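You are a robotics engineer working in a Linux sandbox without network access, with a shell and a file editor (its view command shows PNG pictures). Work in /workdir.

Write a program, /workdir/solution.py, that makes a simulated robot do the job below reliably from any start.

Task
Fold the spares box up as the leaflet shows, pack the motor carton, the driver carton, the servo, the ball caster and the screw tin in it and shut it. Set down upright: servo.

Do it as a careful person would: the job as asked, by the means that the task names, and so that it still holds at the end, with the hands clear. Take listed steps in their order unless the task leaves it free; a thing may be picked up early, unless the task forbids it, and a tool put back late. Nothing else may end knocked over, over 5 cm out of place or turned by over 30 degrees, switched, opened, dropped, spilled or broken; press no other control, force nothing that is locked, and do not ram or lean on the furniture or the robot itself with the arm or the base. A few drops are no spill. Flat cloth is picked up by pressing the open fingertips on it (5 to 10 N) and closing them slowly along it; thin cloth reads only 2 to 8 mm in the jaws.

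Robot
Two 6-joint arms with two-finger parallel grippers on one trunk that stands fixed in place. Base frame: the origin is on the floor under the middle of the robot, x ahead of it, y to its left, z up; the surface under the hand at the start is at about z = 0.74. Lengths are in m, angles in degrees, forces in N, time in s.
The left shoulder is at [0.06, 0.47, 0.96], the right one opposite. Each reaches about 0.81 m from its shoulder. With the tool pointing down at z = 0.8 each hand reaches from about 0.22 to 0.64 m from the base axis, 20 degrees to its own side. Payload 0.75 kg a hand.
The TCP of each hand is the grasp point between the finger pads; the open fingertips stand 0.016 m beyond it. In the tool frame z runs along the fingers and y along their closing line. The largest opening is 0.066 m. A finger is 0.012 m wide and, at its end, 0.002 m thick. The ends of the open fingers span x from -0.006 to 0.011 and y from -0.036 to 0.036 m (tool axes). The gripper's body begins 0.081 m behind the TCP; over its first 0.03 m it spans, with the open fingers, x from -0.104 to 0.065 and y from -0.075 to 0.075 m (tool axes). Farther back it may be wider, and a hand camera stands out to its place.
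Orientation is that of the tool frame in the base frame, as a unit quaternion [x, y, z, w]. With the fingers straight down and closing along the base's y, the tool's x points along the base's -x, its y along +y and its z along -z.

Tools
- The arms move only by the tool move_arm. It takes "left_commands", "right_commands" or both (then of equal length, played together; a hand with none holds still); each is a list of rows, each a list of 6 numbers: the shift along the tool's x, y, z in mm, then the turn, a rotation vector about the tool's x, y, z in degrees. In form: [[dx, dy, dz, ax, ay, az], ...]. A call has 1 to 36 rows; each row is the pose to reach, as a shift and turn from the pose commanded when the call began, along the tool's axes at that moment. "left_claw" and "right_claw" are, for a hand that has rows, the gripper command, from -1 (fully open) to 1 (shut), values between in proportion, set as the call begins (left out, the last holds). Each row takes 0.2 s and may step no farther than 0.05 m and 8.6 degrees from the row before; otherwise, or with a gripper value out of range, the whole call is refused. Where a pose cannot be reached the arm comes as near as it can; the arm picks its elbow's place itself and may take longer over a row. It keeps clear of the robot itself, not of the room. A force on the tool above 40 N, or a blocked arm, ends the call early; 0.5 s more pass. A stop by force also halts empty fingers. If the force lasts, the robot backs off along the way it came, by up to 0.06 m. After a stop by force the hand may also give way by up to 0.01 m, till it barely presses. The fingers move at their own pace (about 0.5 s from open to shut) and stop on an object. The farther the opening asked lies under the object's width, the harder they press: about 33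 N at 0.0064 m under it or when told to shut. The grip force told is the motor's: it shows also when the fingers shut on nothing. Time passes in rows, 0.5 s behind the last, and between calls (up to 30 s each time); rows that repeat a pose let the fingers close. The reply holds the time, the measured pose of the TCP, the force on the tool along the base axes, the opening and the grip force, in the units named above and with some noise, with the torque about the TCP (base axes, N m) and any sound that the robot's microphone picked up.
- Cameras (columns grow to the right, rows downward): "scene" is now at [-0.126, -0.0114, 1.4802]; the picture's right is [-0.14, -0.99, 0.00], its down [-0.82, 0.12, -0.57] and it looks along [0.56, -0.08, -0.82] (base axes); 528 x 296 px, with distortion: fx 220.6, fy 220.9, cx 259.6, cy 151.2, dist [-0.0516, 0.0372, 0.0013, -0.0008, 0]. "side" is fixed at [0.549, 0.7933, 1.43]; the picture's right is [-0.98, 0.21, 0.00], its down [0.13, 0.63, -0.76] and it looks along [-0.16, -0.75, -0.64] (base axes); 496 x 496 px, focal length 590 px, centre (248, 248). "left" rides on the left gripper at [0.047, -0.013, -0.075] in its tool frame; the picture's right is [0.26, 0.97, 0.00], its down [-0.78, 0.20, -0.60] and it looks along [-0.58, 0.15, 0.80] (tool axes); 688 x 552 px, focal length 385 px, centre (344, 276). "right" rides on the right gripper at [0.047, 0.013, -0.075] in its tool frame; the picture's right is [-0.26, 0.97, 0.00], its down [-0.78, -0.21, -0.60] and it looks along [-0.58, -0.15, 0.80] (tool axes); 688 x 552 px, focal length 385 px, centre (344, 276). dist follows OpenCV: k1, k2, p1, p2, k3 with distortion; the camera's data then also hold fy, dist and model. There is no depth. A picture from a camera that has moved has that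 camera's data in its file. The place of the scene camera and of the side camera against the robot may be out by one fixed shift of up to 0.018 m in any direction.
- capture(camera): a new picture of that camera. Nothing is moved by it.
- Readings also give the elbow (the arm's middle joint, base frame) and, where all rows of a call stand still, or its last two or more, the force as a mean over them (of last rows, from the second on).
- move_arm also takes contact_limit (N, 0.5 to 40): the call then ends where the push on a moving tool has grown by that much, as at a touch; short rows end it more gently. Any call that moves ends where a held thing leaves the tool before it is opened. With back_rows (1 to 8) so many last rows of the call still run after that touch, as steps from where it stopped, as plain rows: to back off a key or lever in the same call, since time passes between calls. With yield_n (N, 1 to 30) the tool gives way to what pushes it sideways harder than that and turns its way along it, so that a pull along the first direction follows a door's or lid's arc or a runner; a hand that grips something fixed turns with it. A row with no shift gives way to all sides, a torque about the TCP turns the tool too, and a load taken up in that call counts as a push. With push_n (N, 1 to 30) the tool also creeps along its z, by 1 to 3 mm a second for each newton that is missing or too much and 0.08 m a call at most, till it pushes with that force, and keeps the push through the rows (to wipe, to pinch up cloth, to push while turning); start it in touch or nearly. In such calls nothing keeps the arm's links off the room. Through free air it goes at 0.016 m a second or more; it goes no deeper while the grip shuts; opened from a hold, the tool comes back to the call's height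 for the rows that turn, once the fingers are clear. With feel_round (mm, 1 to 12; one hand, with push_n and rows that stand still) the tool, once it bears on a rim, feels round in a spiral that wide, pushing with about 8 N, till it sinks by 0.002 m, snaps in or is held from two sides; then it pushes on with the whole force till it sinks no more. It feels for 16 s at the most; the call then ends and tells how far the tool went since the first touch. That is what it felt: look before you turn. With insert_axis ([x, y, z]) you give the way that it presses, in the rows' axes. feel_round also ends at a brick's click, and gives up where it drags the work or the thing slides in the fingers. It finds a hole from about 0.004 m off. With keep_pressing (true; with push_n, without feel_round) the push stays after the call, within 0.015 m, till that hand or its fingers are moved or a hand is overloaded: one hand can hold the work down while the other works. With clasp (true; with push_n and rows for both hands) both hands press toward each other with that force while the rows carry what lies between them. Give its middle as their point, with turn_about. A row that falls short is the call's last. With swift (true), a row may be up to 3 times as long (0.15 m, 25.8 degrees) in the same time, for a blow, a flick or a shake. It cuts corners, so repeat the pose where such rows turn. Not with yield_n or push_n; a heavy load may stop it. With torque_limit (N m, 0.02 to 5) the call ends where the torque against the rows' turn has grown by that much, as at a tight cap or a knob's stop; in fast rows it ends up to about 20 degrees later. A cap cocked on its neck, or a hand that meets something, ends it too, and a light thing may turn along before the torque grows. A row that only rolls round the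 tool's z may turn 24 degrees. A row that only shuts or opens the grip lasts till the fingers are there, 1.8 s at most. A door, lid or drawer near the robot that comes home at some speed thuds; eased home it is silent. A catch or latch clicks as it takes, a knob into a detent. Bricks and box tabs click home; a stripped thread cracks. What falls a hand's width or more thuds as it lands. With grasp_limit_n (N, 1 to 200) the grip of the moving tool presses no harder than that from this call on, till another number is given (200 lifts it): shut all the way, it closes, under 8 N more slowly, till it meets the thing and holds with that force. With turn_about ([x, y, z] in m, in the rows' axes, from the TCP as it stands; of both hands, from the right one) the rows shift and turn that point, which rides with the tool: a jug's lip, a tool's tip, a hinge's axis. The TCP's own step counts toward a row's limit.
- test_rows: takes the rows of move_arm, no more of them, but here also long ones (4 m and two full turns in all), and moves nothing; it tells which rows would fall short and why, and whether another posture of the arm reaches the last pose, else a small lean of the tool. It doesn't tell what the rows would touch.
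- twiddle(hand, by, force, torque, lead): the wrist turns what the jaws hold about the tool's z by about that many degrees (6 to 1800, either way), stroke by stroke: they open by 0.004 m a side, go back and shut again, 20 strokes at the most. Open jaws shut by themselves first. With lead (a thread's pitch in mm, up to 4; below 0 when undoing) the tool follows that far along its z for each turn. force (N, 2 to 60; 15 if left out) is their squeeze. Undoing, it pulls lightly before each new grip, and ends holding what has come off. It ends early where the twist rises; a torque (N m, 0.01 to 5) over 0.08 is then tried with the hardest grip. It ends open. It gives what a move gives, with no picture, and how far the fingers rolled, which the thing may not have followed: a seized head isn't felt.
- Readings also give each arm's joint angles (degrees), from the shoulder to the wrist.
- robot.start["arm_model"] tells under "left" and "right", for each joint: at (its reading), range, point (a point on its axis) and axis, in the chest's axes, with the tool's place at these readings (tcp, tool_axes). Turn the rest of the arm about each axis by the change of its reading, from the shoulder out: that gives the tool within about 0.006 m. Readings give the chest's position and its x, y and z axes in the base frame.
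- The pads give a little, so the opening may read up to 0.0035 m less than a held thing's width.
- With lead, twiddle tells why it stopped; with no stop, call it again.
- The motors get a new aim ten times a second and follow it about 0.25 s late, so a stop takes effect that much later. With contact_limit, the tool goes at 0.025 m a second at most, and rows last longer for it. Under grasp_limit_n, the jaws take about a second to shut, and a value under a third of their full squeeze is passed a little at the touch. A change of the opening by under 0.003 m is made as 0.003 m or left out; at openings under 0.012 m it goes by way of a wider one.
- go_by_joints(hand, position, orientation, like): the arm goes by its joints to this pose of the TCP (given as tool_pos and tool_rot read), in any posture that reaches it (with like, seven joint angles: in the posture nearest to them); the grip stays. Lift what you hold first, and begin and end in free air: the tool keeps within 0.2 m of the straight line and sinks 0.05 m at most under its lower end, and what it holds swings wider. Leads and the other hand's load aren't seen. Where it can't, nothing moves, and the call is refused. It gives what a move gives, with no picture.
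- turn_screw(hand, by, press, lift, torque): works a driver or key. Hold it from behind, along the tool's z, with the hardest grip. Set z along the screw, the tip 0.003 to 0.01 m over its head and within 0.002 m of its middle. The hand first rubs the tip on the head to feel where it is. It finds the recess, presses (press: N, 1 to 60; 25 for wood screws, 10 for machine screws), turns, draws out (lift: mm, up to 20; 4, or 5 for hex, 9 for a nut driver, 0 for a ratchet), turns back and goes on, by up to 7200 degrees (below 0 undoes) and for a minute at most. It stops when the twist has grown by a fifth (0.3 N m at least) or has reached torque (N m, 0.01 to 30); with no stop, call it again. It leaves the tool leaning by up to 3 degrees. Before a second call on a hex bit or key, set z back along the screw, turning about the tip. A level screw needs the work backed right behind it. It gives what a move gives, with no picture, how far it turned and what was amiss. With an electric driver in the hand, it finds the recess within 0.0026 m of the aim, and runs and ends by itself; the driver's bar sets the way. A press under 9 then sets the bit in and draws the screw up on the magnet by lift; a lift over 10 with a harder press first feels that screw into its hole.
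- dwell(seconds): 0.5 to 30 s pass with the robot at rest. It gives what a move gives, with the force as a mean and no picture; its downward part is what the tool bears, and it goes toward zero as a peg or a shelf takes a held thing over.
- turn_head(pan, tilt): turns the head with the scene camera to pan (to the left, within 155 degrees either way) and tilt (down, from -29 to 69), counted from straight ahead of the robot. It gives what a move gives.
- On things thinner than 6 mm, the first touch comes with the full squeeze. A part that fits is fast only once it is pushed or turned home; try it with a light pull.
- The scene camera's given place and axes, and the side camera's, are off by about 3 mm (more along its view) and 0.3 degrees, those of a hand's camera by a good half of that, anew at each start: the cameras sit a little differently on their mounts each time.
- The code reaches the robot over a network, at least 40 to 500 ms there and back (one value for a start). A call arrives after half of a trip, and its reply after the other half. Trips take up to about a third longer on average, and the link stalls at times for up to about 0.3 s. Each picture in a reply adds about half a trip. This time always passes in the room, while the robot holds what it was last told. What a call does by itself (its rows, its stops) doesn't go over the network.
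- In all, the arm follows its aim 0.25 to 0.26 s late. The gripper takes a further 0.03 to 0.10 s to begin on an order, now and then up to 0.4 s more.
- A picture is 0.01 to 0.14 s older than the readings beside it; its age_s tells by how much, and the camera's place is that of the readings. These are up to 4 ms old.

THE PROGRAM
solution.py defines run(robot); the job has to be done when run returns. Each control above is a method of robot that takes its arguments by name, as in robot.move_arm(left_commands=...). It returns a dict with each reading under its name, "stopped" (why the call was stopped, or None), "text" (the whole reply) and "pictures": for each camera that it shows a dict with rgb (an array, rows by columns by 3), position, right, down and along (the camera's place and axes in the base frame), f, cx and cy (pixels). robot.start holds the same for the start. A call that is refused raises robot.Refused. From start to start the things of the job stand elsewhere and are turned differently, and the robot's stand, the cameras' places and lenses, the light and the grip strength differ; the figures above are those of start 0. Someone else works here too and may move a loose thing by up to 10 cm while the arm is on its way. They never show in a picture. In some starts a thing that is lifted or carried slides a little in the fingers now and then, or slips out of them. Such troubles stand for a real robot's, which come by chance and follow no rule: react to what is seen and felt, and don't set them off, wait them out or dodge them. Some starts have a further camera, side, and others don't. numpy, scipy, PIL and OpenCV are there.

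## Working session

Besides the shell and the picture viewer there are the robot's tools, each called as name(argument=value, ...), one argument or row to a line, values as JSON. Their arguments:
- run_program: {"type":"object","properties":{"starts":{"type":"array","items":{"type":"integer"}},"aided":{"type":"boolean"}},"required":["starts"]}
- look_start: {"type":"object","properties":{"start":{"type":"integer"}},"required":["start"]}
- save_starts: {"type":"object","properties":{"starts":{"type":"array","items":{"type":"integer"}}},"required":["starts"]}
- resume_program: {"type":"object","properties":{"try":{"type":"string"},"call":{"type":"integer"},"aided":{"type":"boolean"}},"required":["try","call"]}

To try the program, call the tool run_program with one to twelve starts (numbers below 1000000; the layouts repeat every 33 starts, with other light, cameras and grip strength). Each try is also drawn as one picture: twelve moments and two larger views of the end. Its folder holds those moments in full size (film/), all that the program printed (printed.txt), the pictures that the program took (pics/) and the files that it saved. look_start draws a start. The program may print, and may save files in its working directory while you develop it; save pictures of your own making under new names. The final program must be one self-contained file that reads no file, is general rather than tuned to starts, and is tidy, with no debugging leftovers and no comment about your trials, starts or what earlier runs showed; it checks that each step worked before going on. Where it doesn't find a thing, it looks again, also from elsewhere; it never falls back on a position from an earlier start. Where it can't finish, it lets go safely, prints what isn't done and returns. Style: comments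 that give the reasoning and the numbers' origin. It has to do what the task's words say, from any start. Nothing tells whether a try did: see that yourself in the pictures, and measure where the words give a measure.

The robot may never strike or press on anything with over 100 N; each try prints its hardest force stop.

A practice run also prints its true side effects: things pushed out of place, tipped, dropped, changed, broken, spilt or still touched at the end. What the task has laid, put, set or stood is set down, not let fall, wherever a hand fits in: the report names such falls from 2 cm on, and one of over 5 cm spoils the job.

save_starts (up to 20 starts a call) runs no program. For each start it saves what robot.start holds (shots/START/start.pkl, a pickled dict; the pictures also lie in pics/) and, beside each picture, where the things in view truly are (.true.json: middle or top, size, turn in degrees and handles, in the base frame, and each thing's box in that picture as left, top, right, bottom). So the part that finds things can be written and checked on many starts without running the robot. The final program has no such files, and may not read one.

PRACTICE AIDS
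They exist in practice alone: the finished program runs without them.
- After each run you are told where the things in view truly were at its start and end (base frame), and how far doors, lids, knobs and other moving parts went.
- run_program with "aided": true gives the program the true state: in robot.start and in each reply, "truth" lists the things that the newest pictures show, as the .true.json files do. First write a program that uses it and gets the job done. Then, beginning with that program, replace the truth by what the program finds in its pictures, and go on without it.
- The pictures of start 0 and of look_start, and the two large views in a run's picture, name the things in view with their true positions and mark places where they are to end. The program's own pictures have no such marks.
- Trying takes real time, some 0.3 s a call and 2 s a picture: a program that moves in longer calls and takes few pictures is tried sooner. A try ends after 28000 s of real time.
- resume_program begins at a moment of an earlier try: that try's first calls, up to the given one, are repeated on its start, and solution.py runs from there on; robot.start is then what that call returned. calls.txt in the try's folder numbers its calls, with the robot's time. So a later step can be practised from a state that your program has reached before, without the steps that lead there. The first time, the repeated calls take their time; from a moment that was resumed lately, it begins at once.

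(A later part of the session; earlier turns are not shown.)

```bash
cd /workdir; cat src/f_fold.py
```

```text
# ---------------------------------------------------------------- folding

def lean(du=0.0, dv=0.0):
    """Direction of the fingers when the hand leans over towards +u and +v (degrees)."""
    return -unit([np.tan(du * DEG), np.tan(dv * DEG), 1])


def about(T, point, axis, angle):
    R = turn(unit(axis), angle * DEG)
    return pose(R, point - R @ point) @ T


def rest(bent):
    """Angle to which a crease springs back after it was bent that far (measured on this card)."""
    return 0.55 * bent - 4


def fingertip(side, width):
    """End of one finger's pad in the tool frame."""
    return TIP + (0, side * width / 2, 0)


class Folder(Watcher):
    """The steps that turn the blank into a box. self.box is its pose, self.angles its creases."""

    def at(self, p, along, closing, tip=TIP):
        """Tool pose that puts `tip` on the point p (mm); all directions in the box frame."""
        R = self.box[:3, :3] @ tool_axes(along, closing)
        return pose(R, apply(self.box, np.divide(p, 1000)) - R @ tip)

    def where(self, hand, tip=TIP):
        return apply(inv(self.box) @ self.arms[hand].now, tip) * 1000

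    def spot(self, panel, point, angle=None):
        """A point of the flat blank where it is now, or with that panel folded to `angle`."""
        angles = self.angles if angle is None else {**self.angles, panel: angle}
        return apply(fold(angles)[panel], point)

    def come(self, hand, T, width, way=UP, check=True):
        """Cross over above everything, see that the box is still there, and come straight to T."""
        self.rise(hand)
        self.travel(hand, self.above(T, way, 0.04))
        if check:
            self.check_box()
        self.follow({hand: [T]}, claws={hand: width}, free=True, grasp_limit_n=200)
        if check:
            self.check_box()

    def pin(self, hand, point, along, closing, force=10, width=0):
        """Hold the card down on the table with the shut fingers."""
        self.come(hand, self.at([*point, 14], along, closing), width)
        self.follow({hand: [self.at([*point, 6], along, closing)]}, push={hand: -UP * force})

    def drag(self, places):
        """Press the open fingertips on the flat blank's middle and lead it through these poses."""
        hand, arm = "left", self.arms["left"]
        out = apply(self.box, [0, 0.035, 0]) - arm.shoulder
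        out = self.box[:3, :3].T @ unit(out * (1, 1, 0))
        for back in (0, 15, 30, 45):
            T = self.at([0, 35 if self.angles['side', FAR] < 45 else 15, CARD], np.tan(back * DEG) * out - Z, np.cross(Z, out))
            poses = [B @ inv(self.box) @ T for B in places]
            if all(self.reaches(hand, shifted(P, UP * 0.04)) for P in [T, *poses]):
                break
        self.come(hand, shifted(T, UP * 0.01), OPEN)
        self.follow({hand: [T]}, step=0.004, push={hand: -UP * 7})
        self.follow({hand: poses}, step=0.015, push={hand: -UP * 7}, hold=2, onward=True)
        short = (poses[-1] - arm.now)[:3, 3] * (1, 1, 0)        # the table's friction holds it back
        self.follow({hand: [shifted(poses[-1], np.clip(short, -0.015, 0.015))]}, onward=True, push={hand: -UP * 7})
        self.box = places[-1]

    def pinch(self, crease, out, length, closing, roll=44):
        """Bend a short panel up from flat: one finger holds its parent down, the other
        presses on its edge, and the hand rolls about the first."""
        hand = "left"
        arm, side = self.arms[hand], np.sign(closing @ out)
        width = min(OPEN, (length + 13) / 1000)
        slant = 2.8 / (length + 10)     # the outer finger reaches down beside the card
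        inside = np.r_[crease, CARD] - 8 * out
        T = self.at(inside, -Z - slant * out, closing, fingertip(-side, width))
        self.come(hand, shifted(T, UP * 0.011), width)
        self.settle(hand, shifted(T, UP * 0.007))
        self.follow({hand: [T]}, step=0.004, push={hand: -UP * 4})
        self.note("down %s %s" % (self.where(hand, fingertip(-side, width)).round(1), self.where(hand, fingertip(side, width)).round(1)))
        self.grip(hand, 0, rows=6, grasp_limit_n=5)
        self.note("shut %s %s" % (self.where(hand, fingertip(-side, arm.width)).round(1), self.where(hand, fingertip(side, arm.width)).round(1)))
        self.follow({hand: [T]}, step=0.004, push={hand: -UP * 14})
        self.grip(hand, 0, grasp_limit_n=8)
        pivot, axis = apply(arm.now, fingertip(-side, arm.width)), self.box[:3, :3] @ np.cross(out, Z)
        turns = [about(arm.now, pivot, axis, a) for a in np.r_[np.arange(1, 8), np.linspace(8, roll, 8)]]
        self.follow({hand: turns}, step=0.004, push={hand: -UP * 14})
        self.note("pinched", hand)
        self.follow({hand: [shifted(arm.now, UP * 0.004)]}, hold=0)
        self.follow({hand: [shifted(arm.now, UP * 0.008)]}, claws={hand: OPEN}, grasp_limit_n=200)
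        self.rise(hand)

    def roll(self, hand, crease, axis, angles, step=0.004, **extra):
        """Turn the hand, from its last aim, about a crease that lies on the table."""
        T, point = self.arms[hand].goal, apply(self.box, np.r_[crease, CARD / 2] / 1000)
        return self.follow({hand: [about(T, point, self.box[:3, :3] @ axis, a) for a in angles]},
                           step=step, onward=True, **extra)

    def tip_side(self, s):
        """Take the raised rear ear by its edges and tip the side wall up with it."""
        hand = "left"
        arm, start = self.arms[hand], self.angles["side", s]
        middle = self.spot(("ear", s, REAR), [115.5 * s, 98.5, CARD / 2])
        T = self.at([*middle[:2], 4.5], -Z, U)
        self.come(hand, shifted(T, UP * 0.011), 0.058)
        self.settle(hand, T)
        # A wall that is already partly up may stand up between the closing jaws. They stop
        # short of clamping it, which would swing the whole blank round by the ear's angle.
        self.grip(hand, 0.013, rows=4)
        self.note("ear grip", hand)
        start, roll = (start, 54) if arm.width > 0.025 else (70, 40)
        self.roll(hand, (91.5 * s, 0), -s * V, np.linspace(0, roll, 10)[1:], push={hand: -UP * 3})
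        self.take(self.robot.dwell(seconds=20 if start > 10 else 1))
        self.note("tipped", hand)
        # It is led back to where it rests; all the way if the wall has got between the jaws.
        back = min(0.45 * (start + roll) + 3, roll) if arm.width > 0.02 else roll
        self.roll(hand, (91.5 * s, 0), s * V, np.linspace(0, back, 5)[1:], step=0.008)
        self.grip(hand, 0.056)
        self.follow({hand: [shifted(arm.now, -arm.now[:3, 2] * 0.06)]})
        return rest(start + roll)

    def crease_side(self, s, place, roll=47):
        """Close the jaws on the side wall, which stands it up, and lay it over far beyond that."""
        hand = "left"
        edge = self.spot(("side", s), [137.5 * s, 0, 0])[0]
        middle = s * max(91.5, abs(edge) + 7 - 33)
        T = self.at([middle, 0, CARD], -Z, U)
        self.come(hand, shifted(T, UP * 0.011), OPEN)
        self.follow({hand: [T]}, step=0.004, push={hand: -UP * 3})
        self.grip(hand, 0, rows=5)
        self.note("clamped", hand)
        self.carry(hand, place)
        self.roll(hand, (middle, 0), -s * V, np.linspace(0, roll, 10)[1:], push={hand: -UP * 5})
        self.note("over", hand)
        self.take(self.robot.dwell(seconds=30))
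        self.note("held", hand)
        self.roll(hand, (middle, 0), s * V, np.linspace(0, roll + 3, 8)[1:], step=0.008)
        self.grip(hand, 0.04)
        self.rise(hand)

    def haul(self, place):
        """Take a standing side wall between the pads, which squares the box to them, and slide it."""
        goal = on_table(*place)
        for hand, s, du in product(HANDS, (FAR, NEAR), (0, 30, 55)):
            wall = fold({("side", s): max(self.angles["side", s], 78)})["side", s]
            side = self.arms[hand].side
            T = self.at(apply(wall, [112 * s, 20 * side, CARD / 2]),
                        -s * wall[:3, 0] - np.tan(du * DEG) * side * V, side * -s * wall[:3, 2])
            if self.angles["side", s] > 65 and all(self.reaches(hand, B @ inv(self.box) @ shifted(T, UP * z))
                                                   for B in (self.box, goal) for z in (0, 0.06)):
                self.come(hand, T, 0.036)
                self.grip(hand, 0)
                self.carry(hand, place)
                self.grip(hand, 0.024)
                return True
        return False

    def hold_ear(self, s, e, side, angle):
        """Tool pose with that ear between the pads; the wrist has the ear's whole turn before it."""
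        frame = fold({("side", s): side, ("ear", s, e): angle})["ear", s, e]
        return self.at(apply(frame, [117.5 * s, 111.5 * e, CARD / 2]), -s * frame[:3, 0], -e * frame[:3, 2])

    def crease_ear(self, s, e, to=142):
        """Clamp the ear of a standing side wall and turn it in with the wrist, well past its place."""
        hand, side, start = "left", max(self.angles["side", s], 78), self.angles["ear", s, e]
        self.come(hand, self.hold_ear(s, e, side, start), 0.03, check=False)
        self.grip(hand, 0)
        self.note("ear clamp", hand)
        self.follow({hand: [self.hold_ear(s, e, np.interp(a, [start, start + 40], [side, 87]), a)
                            for a in np.linspace(start, to, 22)]}, step=0.008)
        held = self.arms[hand].width > 0.001
        self.take(self.robot.dwell(seconds=20))
        self.note("ear over", hand)
        self.follow({hand: [self.hold_ear(s, e, np.interp(a, [80, to], [side, 87]), a)
                            for a in np.linspace(to, 80, 9)]}, step=0.01)
        self.grip(hand, 0.024)
        self.rise(hand)
        return held

    def set_crease(self, e, ear, roll):
        """Hold the box by an ear and tip it over its front or rear edge: the table bends that crease."""
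        hand, side = "left", ("side", ear[1])
        self.come(hand, self.hold_ear(*ear[1:], self.angles[side], self.angles[ear]), 0.03)
        self.grip(hand, 0)
        self.follow({hand: [self.hold_ear(*ear[1:], 88, 90)]}, step=0.005)
        self.roll(hand, (0, 76.5 * e), -e * U, np.linspace(0, roll, 12)[1:], step=0.015)
        self.take(self.robot.dwell(seconds=20))
        self.note("tipped", hand)
        self.roll(hand, (0, 76.5 * e), e * U, np.linspace(0, roll, 12)[1:], step=0.02)
        self.grip(hand, 0.024)
        self.rise(hand)

    def hold_side(self, place):
        """Take the near side wall and keep it upright, and the box down at its place."""
        wall = fold({("side", NEAR): 88.5})["side", NEAR]

        def hold(out=0):
            return self.at(apply(wall, [-106, 28, CARD / 2 - out]), wall[:3, 0] - 0.5 * V, wall[:3, 2])

        self.come("left", hold(4), 0.036)
        self.grip("left", 0)
        self.box = on_table(*place)
        self.follow({"left": [hold()]}, step=0.01)
        self.settle("left", hold())
        self.follow({"left": [hold()]}, push={"left": -UP * 7})

    def roll_front(self):
        """The upper finger turns the inner wall over while the lower one backs the front wall."""
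        hand = "right"
        start = [self.angles[n] for n in ("front", "rim", "inner")]

        def upper(angles, tilt, width, reach=35, back=0):
            edge = apply(fold(dict(zip(("front", "rim", "inner"), angles)))["inner"], [-20, -171.7, 0])
            slope = max(110 - tilt, sum(angles))
            reach = np.interp(sum(angles), [50, 90], [28, reach])
            tip = edge + (43.2 - reach) * np.array([0, np.cos(slope * DEG), -np.sin(slope * DEG)]) - back * V
            return self.at(tip, lean(0, -tilt), V, fingertip(1, width))

        def ahead(*stages):
            """A wall that has sprung back from an earlier try is past the first stages."""
            return [upper(*stage) for stage in stages if sum(stage[0]) > sum(start) + 4]

        if sum(start) < 66:
            self.come(hand, upper(start, 38, 0, back=14), 0, check=False)
            self.follow({hand: [upper(start, 38, 0), *ahead(((35, 7, 6), 38, 0)), upper((50, 11, 9), 38, 0)]}, step=0.008)
            self.note("third", hand)
            self.follow({hand: [upper((50, 11, 9), 38, 0.044)]}, onward=True, hold=2, relax=False)
            self.follow({hand: ahead(((58, 15, 12), 38, 0.044), ((65, 20, 15), 38, 0.044))},
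                        step=0.008, onward=True, claws={hand: 0.044})
        else:
            self.come(hand, upper(start, 38, 0.044, back=14), 0.044, check=False)
            self.follow({hand: [upper(start, 38, 0.044)]}, step=0.008)
        self.note("half", hand)
        push = self.press(hand, ahead(*[(a, t, 0.044) for a, t in (
            ((71, 24, 19), 40), ((77, 28, 23), 42), ((81, 33, 27), 44), ((84, 37, 30), 44), ((86, 42, 36), 34),
            ((87, 48, 42), 25), ((88, 52, 46), 21), ((88, 56, 50), 19))]), self.box[:3, :3] @ (0, 2, -1))
        push = self.press(hand, [upper(a, t, 0.034, r) for a, t, r in (
            ((88, 60, 54), 16, 28), ((88, 66, 60), 16, 30), ((88, 72, 66), 16, 32))], push, claws={hand: 0.034})
        self.press(hand, [upper((88, 72, 66), t, 0.034, 32) for t in (8, 0)], push)

    def squeeze_front(self):
        """Reach down past the inner wall's edge, where the lever is longest, and shut the jaws."""
        hand, arm = "right", self.arms["right"]
        for pull in (0, 6, 12):
            self.press(hand, [self.at([-20, -63, z], -Z, V) for z in (18, 12, 7, 5)], (0, 0, -3), claws={hand: 0.033})
            self.note("narrow", hand)
            self.follow({hand: [self.at([-20, -73, 5], -Z, V)] * 3}, claws={hand: 0}, onward=True, hold=3, firm=False,
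                        push={hand: self.box[:3, :3] @ (0, -pull, -3)})
            self.note("squeezed", hand)
            if arm.width < 0.0115:      # three layers of card
                return

    def lock_tabs(self):
        """The squeezed wall has its tabs over the slots. Held lightly, its inner half is dragged
        down by the pad, which gives nothing to the outer half, and the tabs click in."""
        hand = "right"
        for grip, push in ((3, 9), (6, 13), (4, 13), (6, 17)):
            if self.locked:
                break
            self.grip(hand, 0.013)
            self.follow({hand: [self.at([-20, -73, 28], -Z, V)]}, step=0.01)
            self.grip(hand, 0, grasp_limit_n=200)
            self.grip(hand, 0, grasp_limit_n=grip)
            self.follow({hand: [self.at([-20, -73, 20], -Z, V)]}, push={hand: -UP * push}, step=0.003,
                        hold=2, onward=True)
            self.note("slid", hand)
        self.follow({hand: [self.arms[hand].now]}, claws={hand: 0.026}, grasp_limit_n=200, hold=3)
        self.rise(hand)

    @property
    def locked(self):
        """Each of the front wall's two tabs clicks as it goes into its slot."""
        return self.clicks >= 2

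    def take_front(self, hand, u=0, width=0.03):
        """Clamp the finished front wall from above."""
        T = self.at([u, -73, 22], -Z, V)
        self.come(hand, T, width)
        self.grip(hand, 0)
        return T

    def carry(self, hand, place):
        """Slide the box, which that hand holds, to a place (x, y, turn) and keep it down there."""
        goal = pose(turn(UP, place[2] * DEG), (*place[:2], TABLE))
        T = goal @ inv(self.box) @ self.arms[hand].goal
        self.follow({hand: [T]}, step=0.02)
        self.settle(hand, T)
        self.box = goal

    def set_back(self, place, roll=88):
        """Tip the tray over its rear edge, so that the table bends the back wall up."""
        hand = "left"
        self.take_front(hand)
        self.carry(hand, place)
        self.roll(hand, (0, 76.5), -U, np.linspace(0, roll, 16)[1:], step=0.02)
        self.take(self.robot.dwell(seconds=20))
        self.note("tipped", hand)
        self.roll(hand, (0, 76.5), U, np.linspace(0, roll, 16)[1:], step=0.025)
        self.grip(hand, 0.04)
        self.rise(hand)

    def hold_wing(self, s, angle, skew=25, back=0.0):
        frame = fold({**self.angles, ("wing", s): angle})["wing", s]
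        along = -frame[:3, :3] @ (np.cos(skew * DEG) * V + np.sin(skew * DEG) * s * U)
        return self.at(apply(frame, [114 * s, 230, CARD / 2]) - back * along, along, s * frame[:3, 2])

    def crease_wing(self, s, to=150):
        """Clamp the wing from the lid's free end and turn it in with the wrist."""
        hand, start = "left", max(self.angles["wing", s], 15 * s)
        T = self.hold_wing(s, start)
        self.come(hand, T, 0.056, way=-T[:3, 2], check=False)
        self.grip(hand, 0)
        self.note("wing clamp", hand)
        self.follow({hand: [self.hold_wing(s, a) for a in np.linspace(start, to, 24)]}, step=0.008)
        self.note("wing over", hand)
        held = self.arms[hand].width > 0.001
        self.take(self.robot.dwell(seconds=20))
        self.follow({hand: [self.hold_wing(s, a) for a in np.linspace(to, 88, 10)]}, step=0.01)
        self.grip(hand, 0.024)
        self.follow({hand: [self.hold_wing(s, 88, back=70)]})
        return held

    def hold_flap(self, back, angle, off=0.0):
        frame = fold({"back": back, "flap": angle})["flap"]
        return self.at(apply(frame, [0, 285 + off, CARD / 2]), -frame[:3, 1], -frame[:3, 2])

    def crease_flap(self, to=106):
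        """Clamp the flap from its free edge and turn it over the lid."""
        hand, back = "left", self.angles["back"] + 0.75 * self.angles["lid"]
        T = self.hold_flap(back, 10)
        self.come(hand, T, 0.056, way=-T[:3, 2], check=False)
        self.grip(hand, 0)
        self.note("flap clamp", hand)
        if self.arms[hand].width < 0.001:
            raise Upset("the flap is not between the fingers")
        self.follow({hand: [self.hold_flap(back, a) for a in np.linspace(10, to, 24)]}, step=0.02)
        self.note("flap over", hand)
        # Folded over the lid, the flap hardly shows against it; the jaws tell that it has come along.
        self.angles["flap"] = 62 if self.arms[hand].width > 0.001 else 20
        self.take(self.robot.dwell(seconds=20))
        self.follow({hand: [self.hold_flap(back, a) for a in np.linspace(to, 62, 8)]}, step=0.02)
        self.grip(hand, 0.024)
        self.follow({hand: [self.hold_flap(back, 62, 60)]})

    def behind_lid(self, back, lid, off=0.0):
        """The shut fingers against the lid; close to its hinge if that is already creased."""
        frame = fold({"back": back, "lid": lid})["lid"]
        pitch = np.interp(back + lid, [35, 100], [5, 35]) * DEG
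        reach = np.interp(lid, [15, 40], [np.interp(back + lid, [50, 100], [232, 205]), 138])
        return self.at(apply(frame, [0, reach, -off]), [0, -np.cos(pitch), -np.sin(pitch)], -Z)

    def span(self, point, lid, way, width):
        """One fingertip on a point, and the other on the lid, that `way` along it from there."""
        frame = fold({"back": 90, "lid": lid})["lid"]
        _, v, z = apply(inv(frame), point)
        closing = way * unit(point - apply(frame, [0, v + way * np.sqrt((1000 * width) ** 2 - z ** 2), 0]))
        return self.at(point, np.cross(closing, U), closing, fingertip(way, width))

    def over_hinge(self, lid, off=0.0):
        return self.span(np.array([0, 78.5 + off, 36]), lid, 1, 0.06)

    def over_flap(self, lid, flap):
        return self.span(apply(fold({"back": 90, "lid": lid, "flap": flap})["flap"], [0, 286, 0]), lid, -1, 0.047)

    def before_front(self, off=0.0, height=24):
        return self.at([0, -78.5 - off, height], lean(0, -45), -U)

    def lift_lid(self):
        """With the right hand holding the front wall, the left one pushes the back wall upright."""
        back, lid = self.angles["back"], self.angles["lid"]
        T = self.behind_lid(back, lid, 12)
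        self.rise("left")
        self.travel("left", shifted(T, UP * 0.05 - T[:3, 2] * 0.1))
        self.follow({"left": [shifted(T, -T[:3, 2] * 0.07), T]}, claws={"left": 0}, free=True)
        self.follow({"left": [self.behind_lid(b, np.interp(b, [back, back + 25], [lid, max(lid, 12)]))
                              for b in np.linspace(back, 90, 10)]}, step=0.015)
        self.note("up", "left")

    def lower_lid(self):
        """The left hand, astride the hinge, bends the lid over while the right one stops the box."""
        self.grip("right", 0.024)
        self.follow({"right": [shifted(self.arms["right"].now, UP * 0.05)]}, hold=0)
        self.follow({"right": [self.before_front(45, 75), self.before_front(25)]}, claws={"right": 0.06})
        self.follow({"right": [self.before_front(4)]}, step=0.006)
        self.settle("right", self.before_front(3))
        self.note("stop", "right")
        T, start = self.arms["left"].goal, np.clip(self.angles["lid"], 20, 50)
        self.follow({"left": [shifted(T, T[:3, 1] * 0.03)]}, claws={"left": 0.06}, step=0.01)
        self.follow({"left": [self.over_hinge(a, np.interp(a, [15, 50], [12, 0])) for a in np.linspace(start, 54, 8)]},
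                    step=0.006, onward=True)
        self.press("left", [self.over_hinge(a) for a in (58, 60)], self.box[:3, :3] @ (0, -1, -2), most=10)
        self.note("lid 60", "left")

    def tuck_flap(self):
        """The right hand, astride the lid's front edge, bends the flap in and leads it down."""
        hand, T = "right", self.over_flap(66, 62)
        self.follow({hand: [self.before_front(45, 60), self.at([0, -125, 140], -Z, V), shifted(T, UP * 0.055)]},
                    claws={hand: 0.047})
        self.follow({hand: [T]}, step=0.008)
        self.note("taken", hand)
        self.cap("side")
        self.follow({"left": [self.at([0, 78.5, 36], lean(0, 60), V, fingertip(1, 0.06))]}, step=0.01)
        self.note("backing", "left")
        push = (0, 0, -2)
        # The flap's edge passes the rim at 75 degrees. If it lands on it, it is bent in further.
        for flap in (114, 124):
            push = self.press(hand, [self.over_flap(68, flap - a) for a in (34, 18, 6, 0)], push)
            self.cap("side")
            poses = [self.over_flap(a, flap) for a in (71, 74, 77, 79, 79)]
            self.press(hand, poses, push)
            self.cap("side")
            self.note("entered", hand)
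            if apply(self.arms[hand].now, TIP)[2] - apply(poses[-1], TIP)[2] < 0.004:
                break
        # The front finger has to come above the rim before the jaws open, or it would drag the box.
        self.follow({hand: [self.at([0, -22, 68], lean(0, 3), V, fingertip(1, 0.047))]}, step=0.008, onward=True)

    def on_lid(self, height):
        return self.at([0, -22, height], lean(0, -5), V, fingertip(1, OPEN))

    def press_home(self):
        """Press the lid down with one finger. True if that gets down to the height of the walls."""
        hand = "right"
        self.press(hand, [self.on_lid(z) for z in (68, 57, 50, 47, 47)], (0, 0, -3), most=14, claws={hand: OPEN})
        self.note("home", hand)
        height = self.where(hand, fingertip(1, OPEN))[2]
        self.follow({hand: [self.on_lid(90)]}, step=0.012)
        return height < 54
```

```bash
cd /workdir; cat v/x3.py; cat v/brief.sh; cat v/t_plain.py; cat v/t_plan.py; cat v/t_conf.py; cat v/t_find3.py; cat v/ed.py
```

```text
from chk import *
from x2 import NAMES,QUIET
import traceback,time
Top=Job if 'Job' in globals() else Folder
class X(Top):
    """logs against the truth when aided; keeps all pictures"""
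    def __init__(s,robot):
        s.f=open('log.txt','w',buffering=1);s.n=-1;s.shots=[];s.tang={};s.tthings={};s.gauge=np.eye(4);s.last={};s.fresh=[];s.marks={}
        s.t0=time.time();Top.__init__(s,robot)
    def p(s,*a): print(s.n,*a,file=s.f)
    def truth(s,r):
        for t in r.get('truth',[]):
            s.tthings[t['name']]=t
            if 'now' in t and t['name'][11:] in NAMES: s.tang[NAMES[t['name'][11:]]]=t['now']
        s.fresh=r.get('truth',[])
    def take(s,r):
        s.n+=1;s.truth(r)
        for l in r['text'].split('\n'):
            if not l.startswith(QUIET+('taken',)): s.p('#',l[:200])
        if r.get('stopped') and getattr(s,'verbose',0): s.p('STOP',repr(r['stopped']),[k for k in r if 'sound' in k or 'heard' in k])
        Top.take(s,r)
        if r.get('stopped') and 'held thing' not in r['stopped']: s.note('stop L','left');s.note('stop R','right')
        return r
    def tbox(s):
        if 'spares box' not in s.tthings: return None
        b=s.tthings['spares box'];A=[(0,0)];B=[b['centre'][:2]];yaw=b['yaw']
        piv={'front wall':(0,-.0765),'back wall':(0,.0765),'left side':(-.0915,0),'right side':(.0915,0)}
        for t in s.fresh:
            if t['name'][11:] in piv and 'pivot' in t: A.append(piv[t['name'][11:]]);B.append(t['pivot'][:2])
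        A=np.array(A,float);B=np.array(B);a=A-A.mean(0);b=B-B.mean(0)
        if np.ptp(A,axis=0).max()>0.1: yaw=(np.degrees(np.arctan2((a[:,0]*b[:,1]-a[:,1]*b[:,0]).sum(),(a*b).sum()))+yaw)/2
        R=turn(UP,yaw*DEG);return pose(R,[*(B.mean(0)-R[:2,:2]@A.mean(0)),TABLE])
    def shot(s,name):
        s.flush();r=s.robot.capture(camera=name);s.n+=1;s.truth(r);pic=r['pictures'][name]
        s.shots.append(dict(n=s.n,cam=name,pic=pic,q={h:s.arms[h].q for h in HANDS},w={h:s.arms[h].width for h in HANDS},ang=dict(s.tang),things=dict(s.tthings),tbox=s.tbox(),gauge=s.gauge,box=s.box,angles=dict(s.angles)))
        return r
    def picture(s,name): return s.shot(name)['pictures'][name]
    def view(s,name,*a):
        v=Top.view(s,name,*a);s.shots[-1]['camera']=v.camera.copy();return v
    def cap(s,*cams):
        for c in cams:
            if c!='side' or s.has_side: s.shot(c)
    def boxerr(s):
        T=s.tbox()
        if T is None: return ''
        d=inv(s.gauge@T)@s.box;return 'err(%.1f %.1f %.1f)'%(*d[:2,3]*1000,rotvec(d)[2]/DEG)
    def look(s,ranges={},far=False,close=True):
        t=time.time();Top.look(s,ranges,far=far,close=close);s.shots[-1]['ranges']=ranges;s.shots[-1]['hand']=close
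        s.p('look',s.boxerr(),' '.join('%s=%.0f%s'%(nm(k),v,'/%.0f'%s.tang[k] if k in s.tang else '') for k,v in s.angles.items() if k in ranges or abs(v-s.tang.get(k,v))>2.5),'(%.3f %.3f %.0f)'%(*s.box[:2,3],rotvec(s.box)[2]/DEG))
        if getattr(s,'cheat',0):
            for k,v in s.tang.items():
                if abs(v-s.angles[k])>6 and any(NAMES.get(t['name'][11:])==k for t in s.fresh): s.angles[k]=v
    def swing(s,h,q,depth=3):
        if depth<3: s.p('split',h,depth)
        Top.swing(s,h,q,depth)
    def report(s,sightings,misses):
        s.p('calib',' '.join('%s%.1f'%(g[0][0],np.linalg.norm(m)) for g,m in zip(sightings,misses)),s.boxerr(),'t%.0f'%(time.time()-s.t0))
        if s.tbox() is not None: s.gauge=s.box@inv(s.tbox())
        s.sightings=sightings
    def note(s,tag,h=None):
        o=''
        if 'spares box' in s.tthings: b=s.tthings['spares box'];o='(%.3f %.3f %.0f%s)'%(*b['centre'][:2],b['yaw'],' t%s'%b['tilt'] if b['tilt'] else '')
        if h: a=s.arms[h];o+=' tip%s F%s w%.1f'%(s.where(h).round().astype(int).tolist(),a.force.round().astype(int).tolist(),a.width*1000)
        s.p(tag,o,' '.join('%s=%.0f'%(nm(k),v) for k,v in s.tang.items() if abs(v-s.last.get(k,0))>0.9))
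        s.last={k:(v if abs(v-s.last.get(k,0))>0.9 else s.last.get(k,0)) for k,v in s.tang.items()}
    def tell(s):
        T=s.tbox()
        if T is not None: s.p('things',' '.join('%s%s%s'%(n[:5],(apply(inv(T),s.tthings[n]['centre'])*1000).round().astype(int).tolist(),' t%s'%s.tthings[n]['tilt'] if s.tthings[n].get('tilt') else '') for n in THINGS if n in s.tthings).replace(', ',','))
    def withdraw(s):
        Top.withdraw(s);s.tell()
    def state(s): return {k:v for k,v in s.__dict__.items() if k not in ('f','robot','shots','marks','reply')}
    def mark(s,tag):
        pickle.dump((s.n,s.state()),open('marks.pk','ab'));s.p('MARK',tag,'t%.0f'%(time.time()-s.t0))
    def save(s):
        s.flush()
    def flush(s):
        for h in s.shots: pickle.dump({**h,'pic':{**h['pic'],'rgb':cv2.imencode('.png',h['pic']['rgb'],[cv2.IMWRITE_PNG_COMPRESSION,1])[1]}},open('shots.pk','ab'))
        s.shots.clear()
def frames(f):
    f=open(f,'rb')
    while f.peek(1): yield pickle.load(f)
def load_shots(run,keep=lambda h:True):
    import os;d='/workdir/runs/'+run
    if os.path.exists(d+'/shots.pkl'): return [h for h in pickle.load(open(d+'/shots.pkl','rb')) if keep(h)]
    return [{**h,'pic':{**h['pic'],'rgb':cv2.imdecode(h['pic']['rgb'],1)}} for h in frames(d+'/shots.pk') if keep(h)]
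def load_marks(run):
    import os;d='/workdir/runs/'+run
    return pickle.load(open(d+'/marks.pkl','rb')) if os.path.exists(d+'/marks.pkl') else dict(frames(d+'/marks.pk'))
def runner(f,resume=None):
    def run(robot):
        if resume:
            e=X.__new__(X);e.__dict__.update(load_marks(resume[0])[resume[1]])
            e.f=open('log.txt','w',buffering=1);e.robot=robot;e.shots=[];e.marks={};e.t0=time.time();e.reply=robot.start;e.load=getattr(e,'load',None);e.clicks=getattr(e,'clicks',0);e.things=getattr(e,'things',{});e.packed=getattr(e,'packed',set());e.firm=getattr(e,'firm',set())
        else: e=X(robot);e.has_side='side' in robot.start['pictures']
        try: f(e)
        except Exception: print(" | ".join(l.strip()[-60:] for l in traceback.format_exc().split("\n") if "File" in l and "src" in l)[-300:],traceback.format_exc().strip().split("\n")[-1][:300],file=e.f)
        e.p('END t%.0f cpu%.0f'%(time.time()-e.t0,time.process_time()));e.save()
    return run

def whole(e,first=0,last=99):
    if not hasattr(e,'seam'): e.calibrate();e.mark('calibrated')
    for k,(text,step,doubts) in enumerate(e.steps()):
        if first<=k<=last: e.do(step,doubts);e.mark('%d %s'%(k,text))
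    e.withdraw();e.cap('side','scene');e.note('end');e.p({nm(k):round(v) for k,v in e.tang.items()})
# brief.sh RUN [from] [to]
awk -v a=${2:-0} -v b=${3:-99999} '$1>=a && $1<=b' /workdir/runs/$1/log.txt | grep -v "^[0-9]*   press\|in box.*False\|^[0-9]* \(down\|shut\|pinched\|held\|ear clamp\|ear over\|third\|half\|narrow\)" | sed -e 's/rim=90\/[0-9]* inner=90\/[0-9]* //' | cut -c1-${W:-150}
from x3 import *
tiles=[]
for run in sys.argv[1:]:
    M=load_marks(run);e=X.__new__(X);e.__dict__.update(M[min(M)])
    s=load_shots(run,lambda h:h['cam']=='scene' and h['n']>min(M))[0];v=View(s['pic'],s['camera']);e.survey(v)
    im=np.uint8(np.clip(v.colours(v.project(GRID))[...,::-1]*(70,95,125),0,255));m=im.copy();m[~e.plain]//=3;m[e.ground>0,2]=200
    tiles.append(np.vstack([cv2.resize(x[40:190,10:170][::-1,::-1],None,fx=2.3,fy=2.3,interpolation=0) for x in (im,m)]))
cv2.imwrite('/workdir/pics/t.png',np.hstack(tiles))
"""finding + planning of the things on saved starts, no robot"""
from chk import *
import json,time
def truth(n):
    T={}
    for f in glob.glob('/workdir/shots/%d/pics/*true.json'%n):
        for t in json.load(open(f))['things']: T[t['name']]=t
    return T
TRAY={**FLAT,'front':90,'rim':90,'inner':90,'back':35,'flap':62,**{(k,s):88 for s in (-1,1) for k in ('side','wing')},**{('ear',s,k):88 for s in (-1,1) for k in (-1,1)}}
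def one(n):
    st=pickle.load(open('/workdir/shots/%d/start.pkl'%n,'rb'));tr=truth(n);t0=time.time()
    class R: start=st
    e=Job(R);pic=st['pictures']['scene'];v=View(pic,stated(pic));b=tr['spares box']
    B=on_table(*b['centre'][:2],b['yaw']);e.box=B
    F=fit([v],search(v,B,FLAT,0.03,range(-3,4,1))[1],FLAT,(0.006,2*DEG),{})[0];v.camera=B@inv(F)@v.camera
    m=np.zeros(v.shape,np.uint8)
    for h in HANDS:
        F_,Bd,L=cloud(e.arms[h],e.arms[h].q,0.066)
        for p_,r in [(p_,4) for p_ in v.project(np.vstack([F_,Bd]))]+[(p_,22) for p_ in v.project(L)]: cv2.circle(m,tuple(int(x) for x in p_),r,1,-1)
    m[v.cover(faces(B,FLAT))>0]=0
    rgb0=v.rgb.copy();v.rgb=cv2.merge([cv2.inpaint(np.uint8(np.clip(v.rgb[...,i]*80,0,255)),m,3,cv2.INPAINT_TELEA) for i in range(3)]).astype(np.float32)/80+0.01
    e.survey(v,True);v.rgb=rgb0
    hid=cv2.remap(m,v.project(GRID).astype(np.float32),None,cv2.INTER_NEAREST)>0
    e.plain|=hid&(GRID[...,0]>0.25)&(GRID[...,1]>e.seam)&(e.ground==0)
    e.ground[(GRID[...,1]<-0.02)&(GRID[...,1]>e.seam-0.19)&(GRID[...,0]>0.2)&(e.ground[:,[int(cells(np.array([0,.05,0]))[0])]]+0.03<e.ground)]=0
    e.ground[(GRID[...,1]<e.seam+.03)&(GRID[...,1]>e.seam-0.19)&(GRID[...,0]>0.2)]=0
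    e.plain|=(GRID[...,0]>0.62)&(GRID[...,0]<0.78)&(GRID[...,1]<e.seam+.03)&(GRID[...,1]>e.seam-0.19)
    im=np.uint8(np.clip(v.colours(v.project(GRID))[...,::-1]*(70,95,125),0,255));im[~e.plain]//=2;im[e.ground>0,2]=200
    o='%d seam%.2f'%(n,e.seam)
    for k in THINGS:
        t=tr[k];T=on_table(*t['centre'][:2],t['yaw'])
        if not e.find(k,v): o+=' MISS-'+k[:5]
        elif apart(T,e.things[k])[0]>0.012: o+=' OFF-%s%.0f'%(k[:5],1000*apart(T,e.things[k])[0])
        e.things[k]=T
    def shift(name,g,way):
        nonlocal o
        how=np.degrees(np.arccos(-g.tool[2,2]));sk=0 if THINGS[name].round else (rotvec(inv(e.things[name])@g.start)[2]/DEG+90)%180-90;e.things[name]=way[-1]
        e.plain[grid_cover([footprint(name,way[0],0.02)])>0]=True
        o+=' %s%s%.0f'%(name[:3],'>' if e.inside(name) and e.angles['front'] else '(%.0f,%.0f)'%tuple(way[-1][:2,3]*100),how)+('s%.0f'%sk if abs(sk)>1 else '')+('E' if g.width>THINGS[name].width else '')
    e.shift=shift;e.inspect=lambda *a:None
    try:
        def passes(todo,f):
            nonlocal o
            for _ in range(4):
                for k in list(todo):
                    try:
                        if f(k): todo.remove(k)
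                    except Upset: o+=' no-'+k[:3]
            if todo: o+=' STUCK'
        passes(sorted(THINGS,key=lambda n:n!='ball caster'),lambda k:not e.in_the_way(k) or e.park(k))
        e.box=on_table(*PACK_PLACE);e.angles=dict(TRAY);o+=' |'
        passes(list(THINGS),e.stow)
    except Upset as u: o+=' !!'+str(u)
    for k in THINGS:
        t=tr[k];cv2.polylines(im,[np.int32(cells(footprint(k,on_table(*t['centre'][:2],t['yaw']))))],True,(0,255,255))
    cv2.imwrite('/workdir/pics/plan%d.png'%n,im[30:,:190][::-1,::-1])
    return o+' t%.0f'%(time.time()-t0)
if __name__=='__main__':
    from multiprocessing import Pool
    for r in Pool(2).imap(one,list(map(int,sys.argv[1:])) or range(33)): print(r,flush=True)
"""confusion between things in close views"""
from x3 import *
import collections,re
R=collections.defaultdict(list);tiles=[]
for run in sys.argv[1:]:
    calls={int(l.split()[0]):l for l in open('/workdir/runs/%s/log.txt'%run) if ' inspect ' in l}
    M=load_marks(run);e=X.__new__(X);e.__dict__.update(M[min(M)])
    for s in load_shots(run,lambda h:h['n'] in calls):
        name=[k for k in THINGS if k in calls[s['n']]][0]
        e.box,e.angles=s['box'],s['angles'];v=e.without_box(View(s['pic'],s['camera']))
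        if name not in s['things']: continue
        t=s['things'][name];T=e.gauge@on_table(*t['centre'][:2],t['yaw'])
        if name in('servo','ball caster'):
            c=v.project(T[:3,3]+UP*.01).astype(int)
            if 60<c[0]<620 and 60<c[1]<490: tiles.append(cv2.resize(s['pic']['rgb'][c[1]-60:c[1]+60,c[0]-60:c[0]+60],(120,120)))
        for k in {name,'servo','ball caster'}: R[k,name].append(locate(v,k,T,0.02)[0])
for k in sorted(R): print(k,np.sort(R[k]).round(2)[[0,1,len(R[k])//2,-2,-1]])
tiles+= [tiles[0]*0]*(-len(tiles)%10)
cv2.imwrite('/workdir/pics/t.png',np.vstack([np.hstack(tiles[i:i+10]) for i in range(0,len(tiles),10)])[...,::-1])
"""true and best false score of each thing in the wide views of runs"""
from x3 import *
import collections
R=collections.defaultdict(list)
for run in sys.argv[2:]:
    M=load_marks(run);e=X.__new__(X);e.__dict__.update(M[min(M)]);ns=sorted(M)
    S=load_shots(run,lambda h:h['cam']=='scene' and h['n']-1 in (ns[0],)+tuple(ns[3:8:2]) or h['cam']=='right' and ns[0]<h['n']<ns[0]+16 and h['camera'][2,3]>1.0)
    for s in S:
        e.box,e.angles=s['box'],s['angles'];v=View(s['pic'],s['camera'])
        if hasattr(e,'without_box'): v=e.without_box(v)
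        allowed=(e.ground==0)&(GRID[...,0]>0.24)&(GRID[...,1]>e.seam-0.2)&(grid_cover(faces(e.box,e.angles))==0)
        for k in THINGS:
            if k[:2] not in sys.argv[1] or k not in s['things']: continue
            t=s['things'][k];T=e.gauge@on_table(*t['centre'][:2],t['yaw']);px=v.project(T[:3,3]+UP*.01)
            ok=np.all((px>12)&(px<np.array(v.shape[::-1])-12))
            a=locate(v,k,T,0.012,0.003)[0] if ok else np.nan
            b,F=locate(v,k,on_table(.48,-.12,0),0.3,0.003,allowed&(np.linalg.norm(GRID-T[:3,3],axis=2)>0.035))
            R[k,s['cam']].append((a,b,run[-3:],s['n'],F[:2,3].round(2).tolist()))
for k,r in R.items():
    a=np.array([x[:2] for x in r]);print(k,len(r),'true',np.nanpercentile(a[:,0],[0,10,50]).round(2),'false',np.percentile(a[:,1],[50,90,100]).round(2),'low',[x[2:4] for x in sorted(r,key=lambda x:x[0] if x[0]==x[0] else 9)[:2]],'high',[x[2:] for x in sorted(r,key=lambda x:-x[1])[:2]])
def sub(f,old,new):
    f='/workdir/src/'+f if '/' not in f else f
    s=open(f).read();assert s.count(old)==1,(s.count(old),old[:60]);open(f,'w').write(s.replace(old,new))
```

```bash
cd /workdir; grep -h "inspect servo\|inspect ball" runs/059_start118/log.txt runs/059_start120/log.txt | cut -c1-70 | head -60; ls runs | tail -40 | tr '\n' ' '; df -h /workdir | tail -1
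```

```text
90 inspect servo 0.37 (0.426 0.165 8) 
93 inspect servo 0.43 (0.426 0.165 8) 
96 inspect ball caster 0.87 (0.426 0.165 8) 
101 inspect ball caster 0.87 (0.426 0.165 8) 
117 inspect servo 0.45 (0.426 0.165 8) 
138 inspect servo 0.45 (0.426 0.165 8) 
228 inspect servo 0.45 (0.394 0.158 0) nS=78 nBE=8
319 inspect servo 0.45 (0.390 0.170 4) fS=78 fBE=8
368 inspect servo 0.45 (0.360 0.181 4) fS=78 fFE=80
416 inspect servo 0.44 (0.391 0.171 -4) nS=78 nFE=79
505 inspect servo 0.44 (0.400 0.081 0) nFE=90 rim=85 inner=94 nW=1 fFE
530 inspect servo 0.45 (0.386 0.061 0) back=35 rim=82 inner=97 fBE=84 
558 inspect servo 0.45 (0.388 0.060 -20) flap=-3 nW=86 lid=2
663 inspect servo 0.44 (0.364 0.000 0) back=35 inner=98 flap=61 lid=2
700 inspect servo 0.45 (0.364 0.000 0) 
704 inspect ball caster 0.84 (0.364 0.000 0) 
753 inspect servo 0.45 (0.364 0.000 0) 
782 inspect servo 0.45 (0.364 0.000 0) 
844 inspect servo 0.45 (0.363 0.007 1) 
848 inspect servo 0.46 (0.363 0.007 1) 
874 inspect servo 0.46 (0.363 0.007 1) 
878 inspect servo 0.46 (0.363 0.007 1) 
904 inspect servo 0.46 (0.363 0.007 1) 
908 inspect servo 0.46 (0.363 0.007 1) 
936 inspect servo 0.45 (0.363 0.007 1) 
940 inspect servo 0.45 (0.363 0.007 1) 
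967 inspect servo 0.46 (0.363 0.007 1) 
971 inspect servo 0.45 (0.363 0.007 1) 
997 inspect servo 0.46 (0.363 0.007 1) 
1001 inspect servo 0.44 (0.363 0.007 1) 
1027 inspect servo 0.45 (0.363 0.007 1) 
1031 inspect servo 0.44 (0.363 0.007 1) 
1057 inspect servo 0.45 (0.363 0.007 1) 
1083 inspect servo 0.45 (0.363 0.007 1) 
1087 inspect servo 0.45 (0.363 0.007 1) 
1113 inspect servo 0.45 (0.363 0.007 1) 
1141 inspect servo 0.45 (0.363 0.007 1) 
1145 inspect servo 0.45 (0.363 0.007 1) 
83 inspect servo 0.18 (0.366 0.163 -14) 
86 inspect servo 0.70 (0.366 0.163 -14) 
89 inspect ball caster 0.85 (0.366 0.163 -14) 
94 inspect ball caster 0.86 (0.366 0.163 -14) 
112 inspect ball caster 0.38 (0.366 0.163 -14) 
115 inspect ball caster 0.84 (0.366 0.163 -14) 
120 inspect ball caster 0.84 (0.366 0.163 -14) 
189 inspect servo 0.71 (0.366 0.163 -14) 
723 inspect ball caster 0.84 (0.361 0.001 1) 
823 inspect servo 0.37 (0.362 0.001 1) 
834 inspect servo 0.37 (0.362 0.001 1) 
837 inspect servo 0.48 (0.362 0.001 1) 
841 inspect servo 0.34 (0.362 0.001 1) 
852 inspect servo 0.37 (0.362 0.001 1) 
855 inspect servo 0.49 (0.362 0.001 1) 
859 inspect servo 0.34 (0.362 0.001 1) 
870 inspect servo 0.36 (0.362 0.001 1) 
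873 inspect servo 0.49 (0.362 0.001 1) 
877 inspect servo 0.34 (0.362 0.001 1) 
888 inspect servo 0.37 (0.362 0.001 1) 
891 inspect servo 0.50 (0.362 0.001 1) 
895 inspect servo 0.34 (0.362 0.001 1) 
050_start20 050_start25 050_start30 051_start20 051_start25 051_start30 052_start20 053_start20 054_start20 055_start20 056_start13 056_start15 056_start27 057_start27 058_start100 058_start101 058_start102 058_start103 058_start104 058_start105 058_start106 058_start107 058_start108 058_start109 058_start110 058_start99 059_start111 059_start112 059_start113 059_start114 059_start115 059_start116 059_start117 059_start118 059_start119 059_start120 059_start121 059_start122 060_start122 061_start116 /dev/vda        252G  7.2G   74G   9% /
```

```bash
cd /workdir/v; python t_plain.py 059_start120 059_start118 059_start122 059_start119
```

```text
(no output)
```

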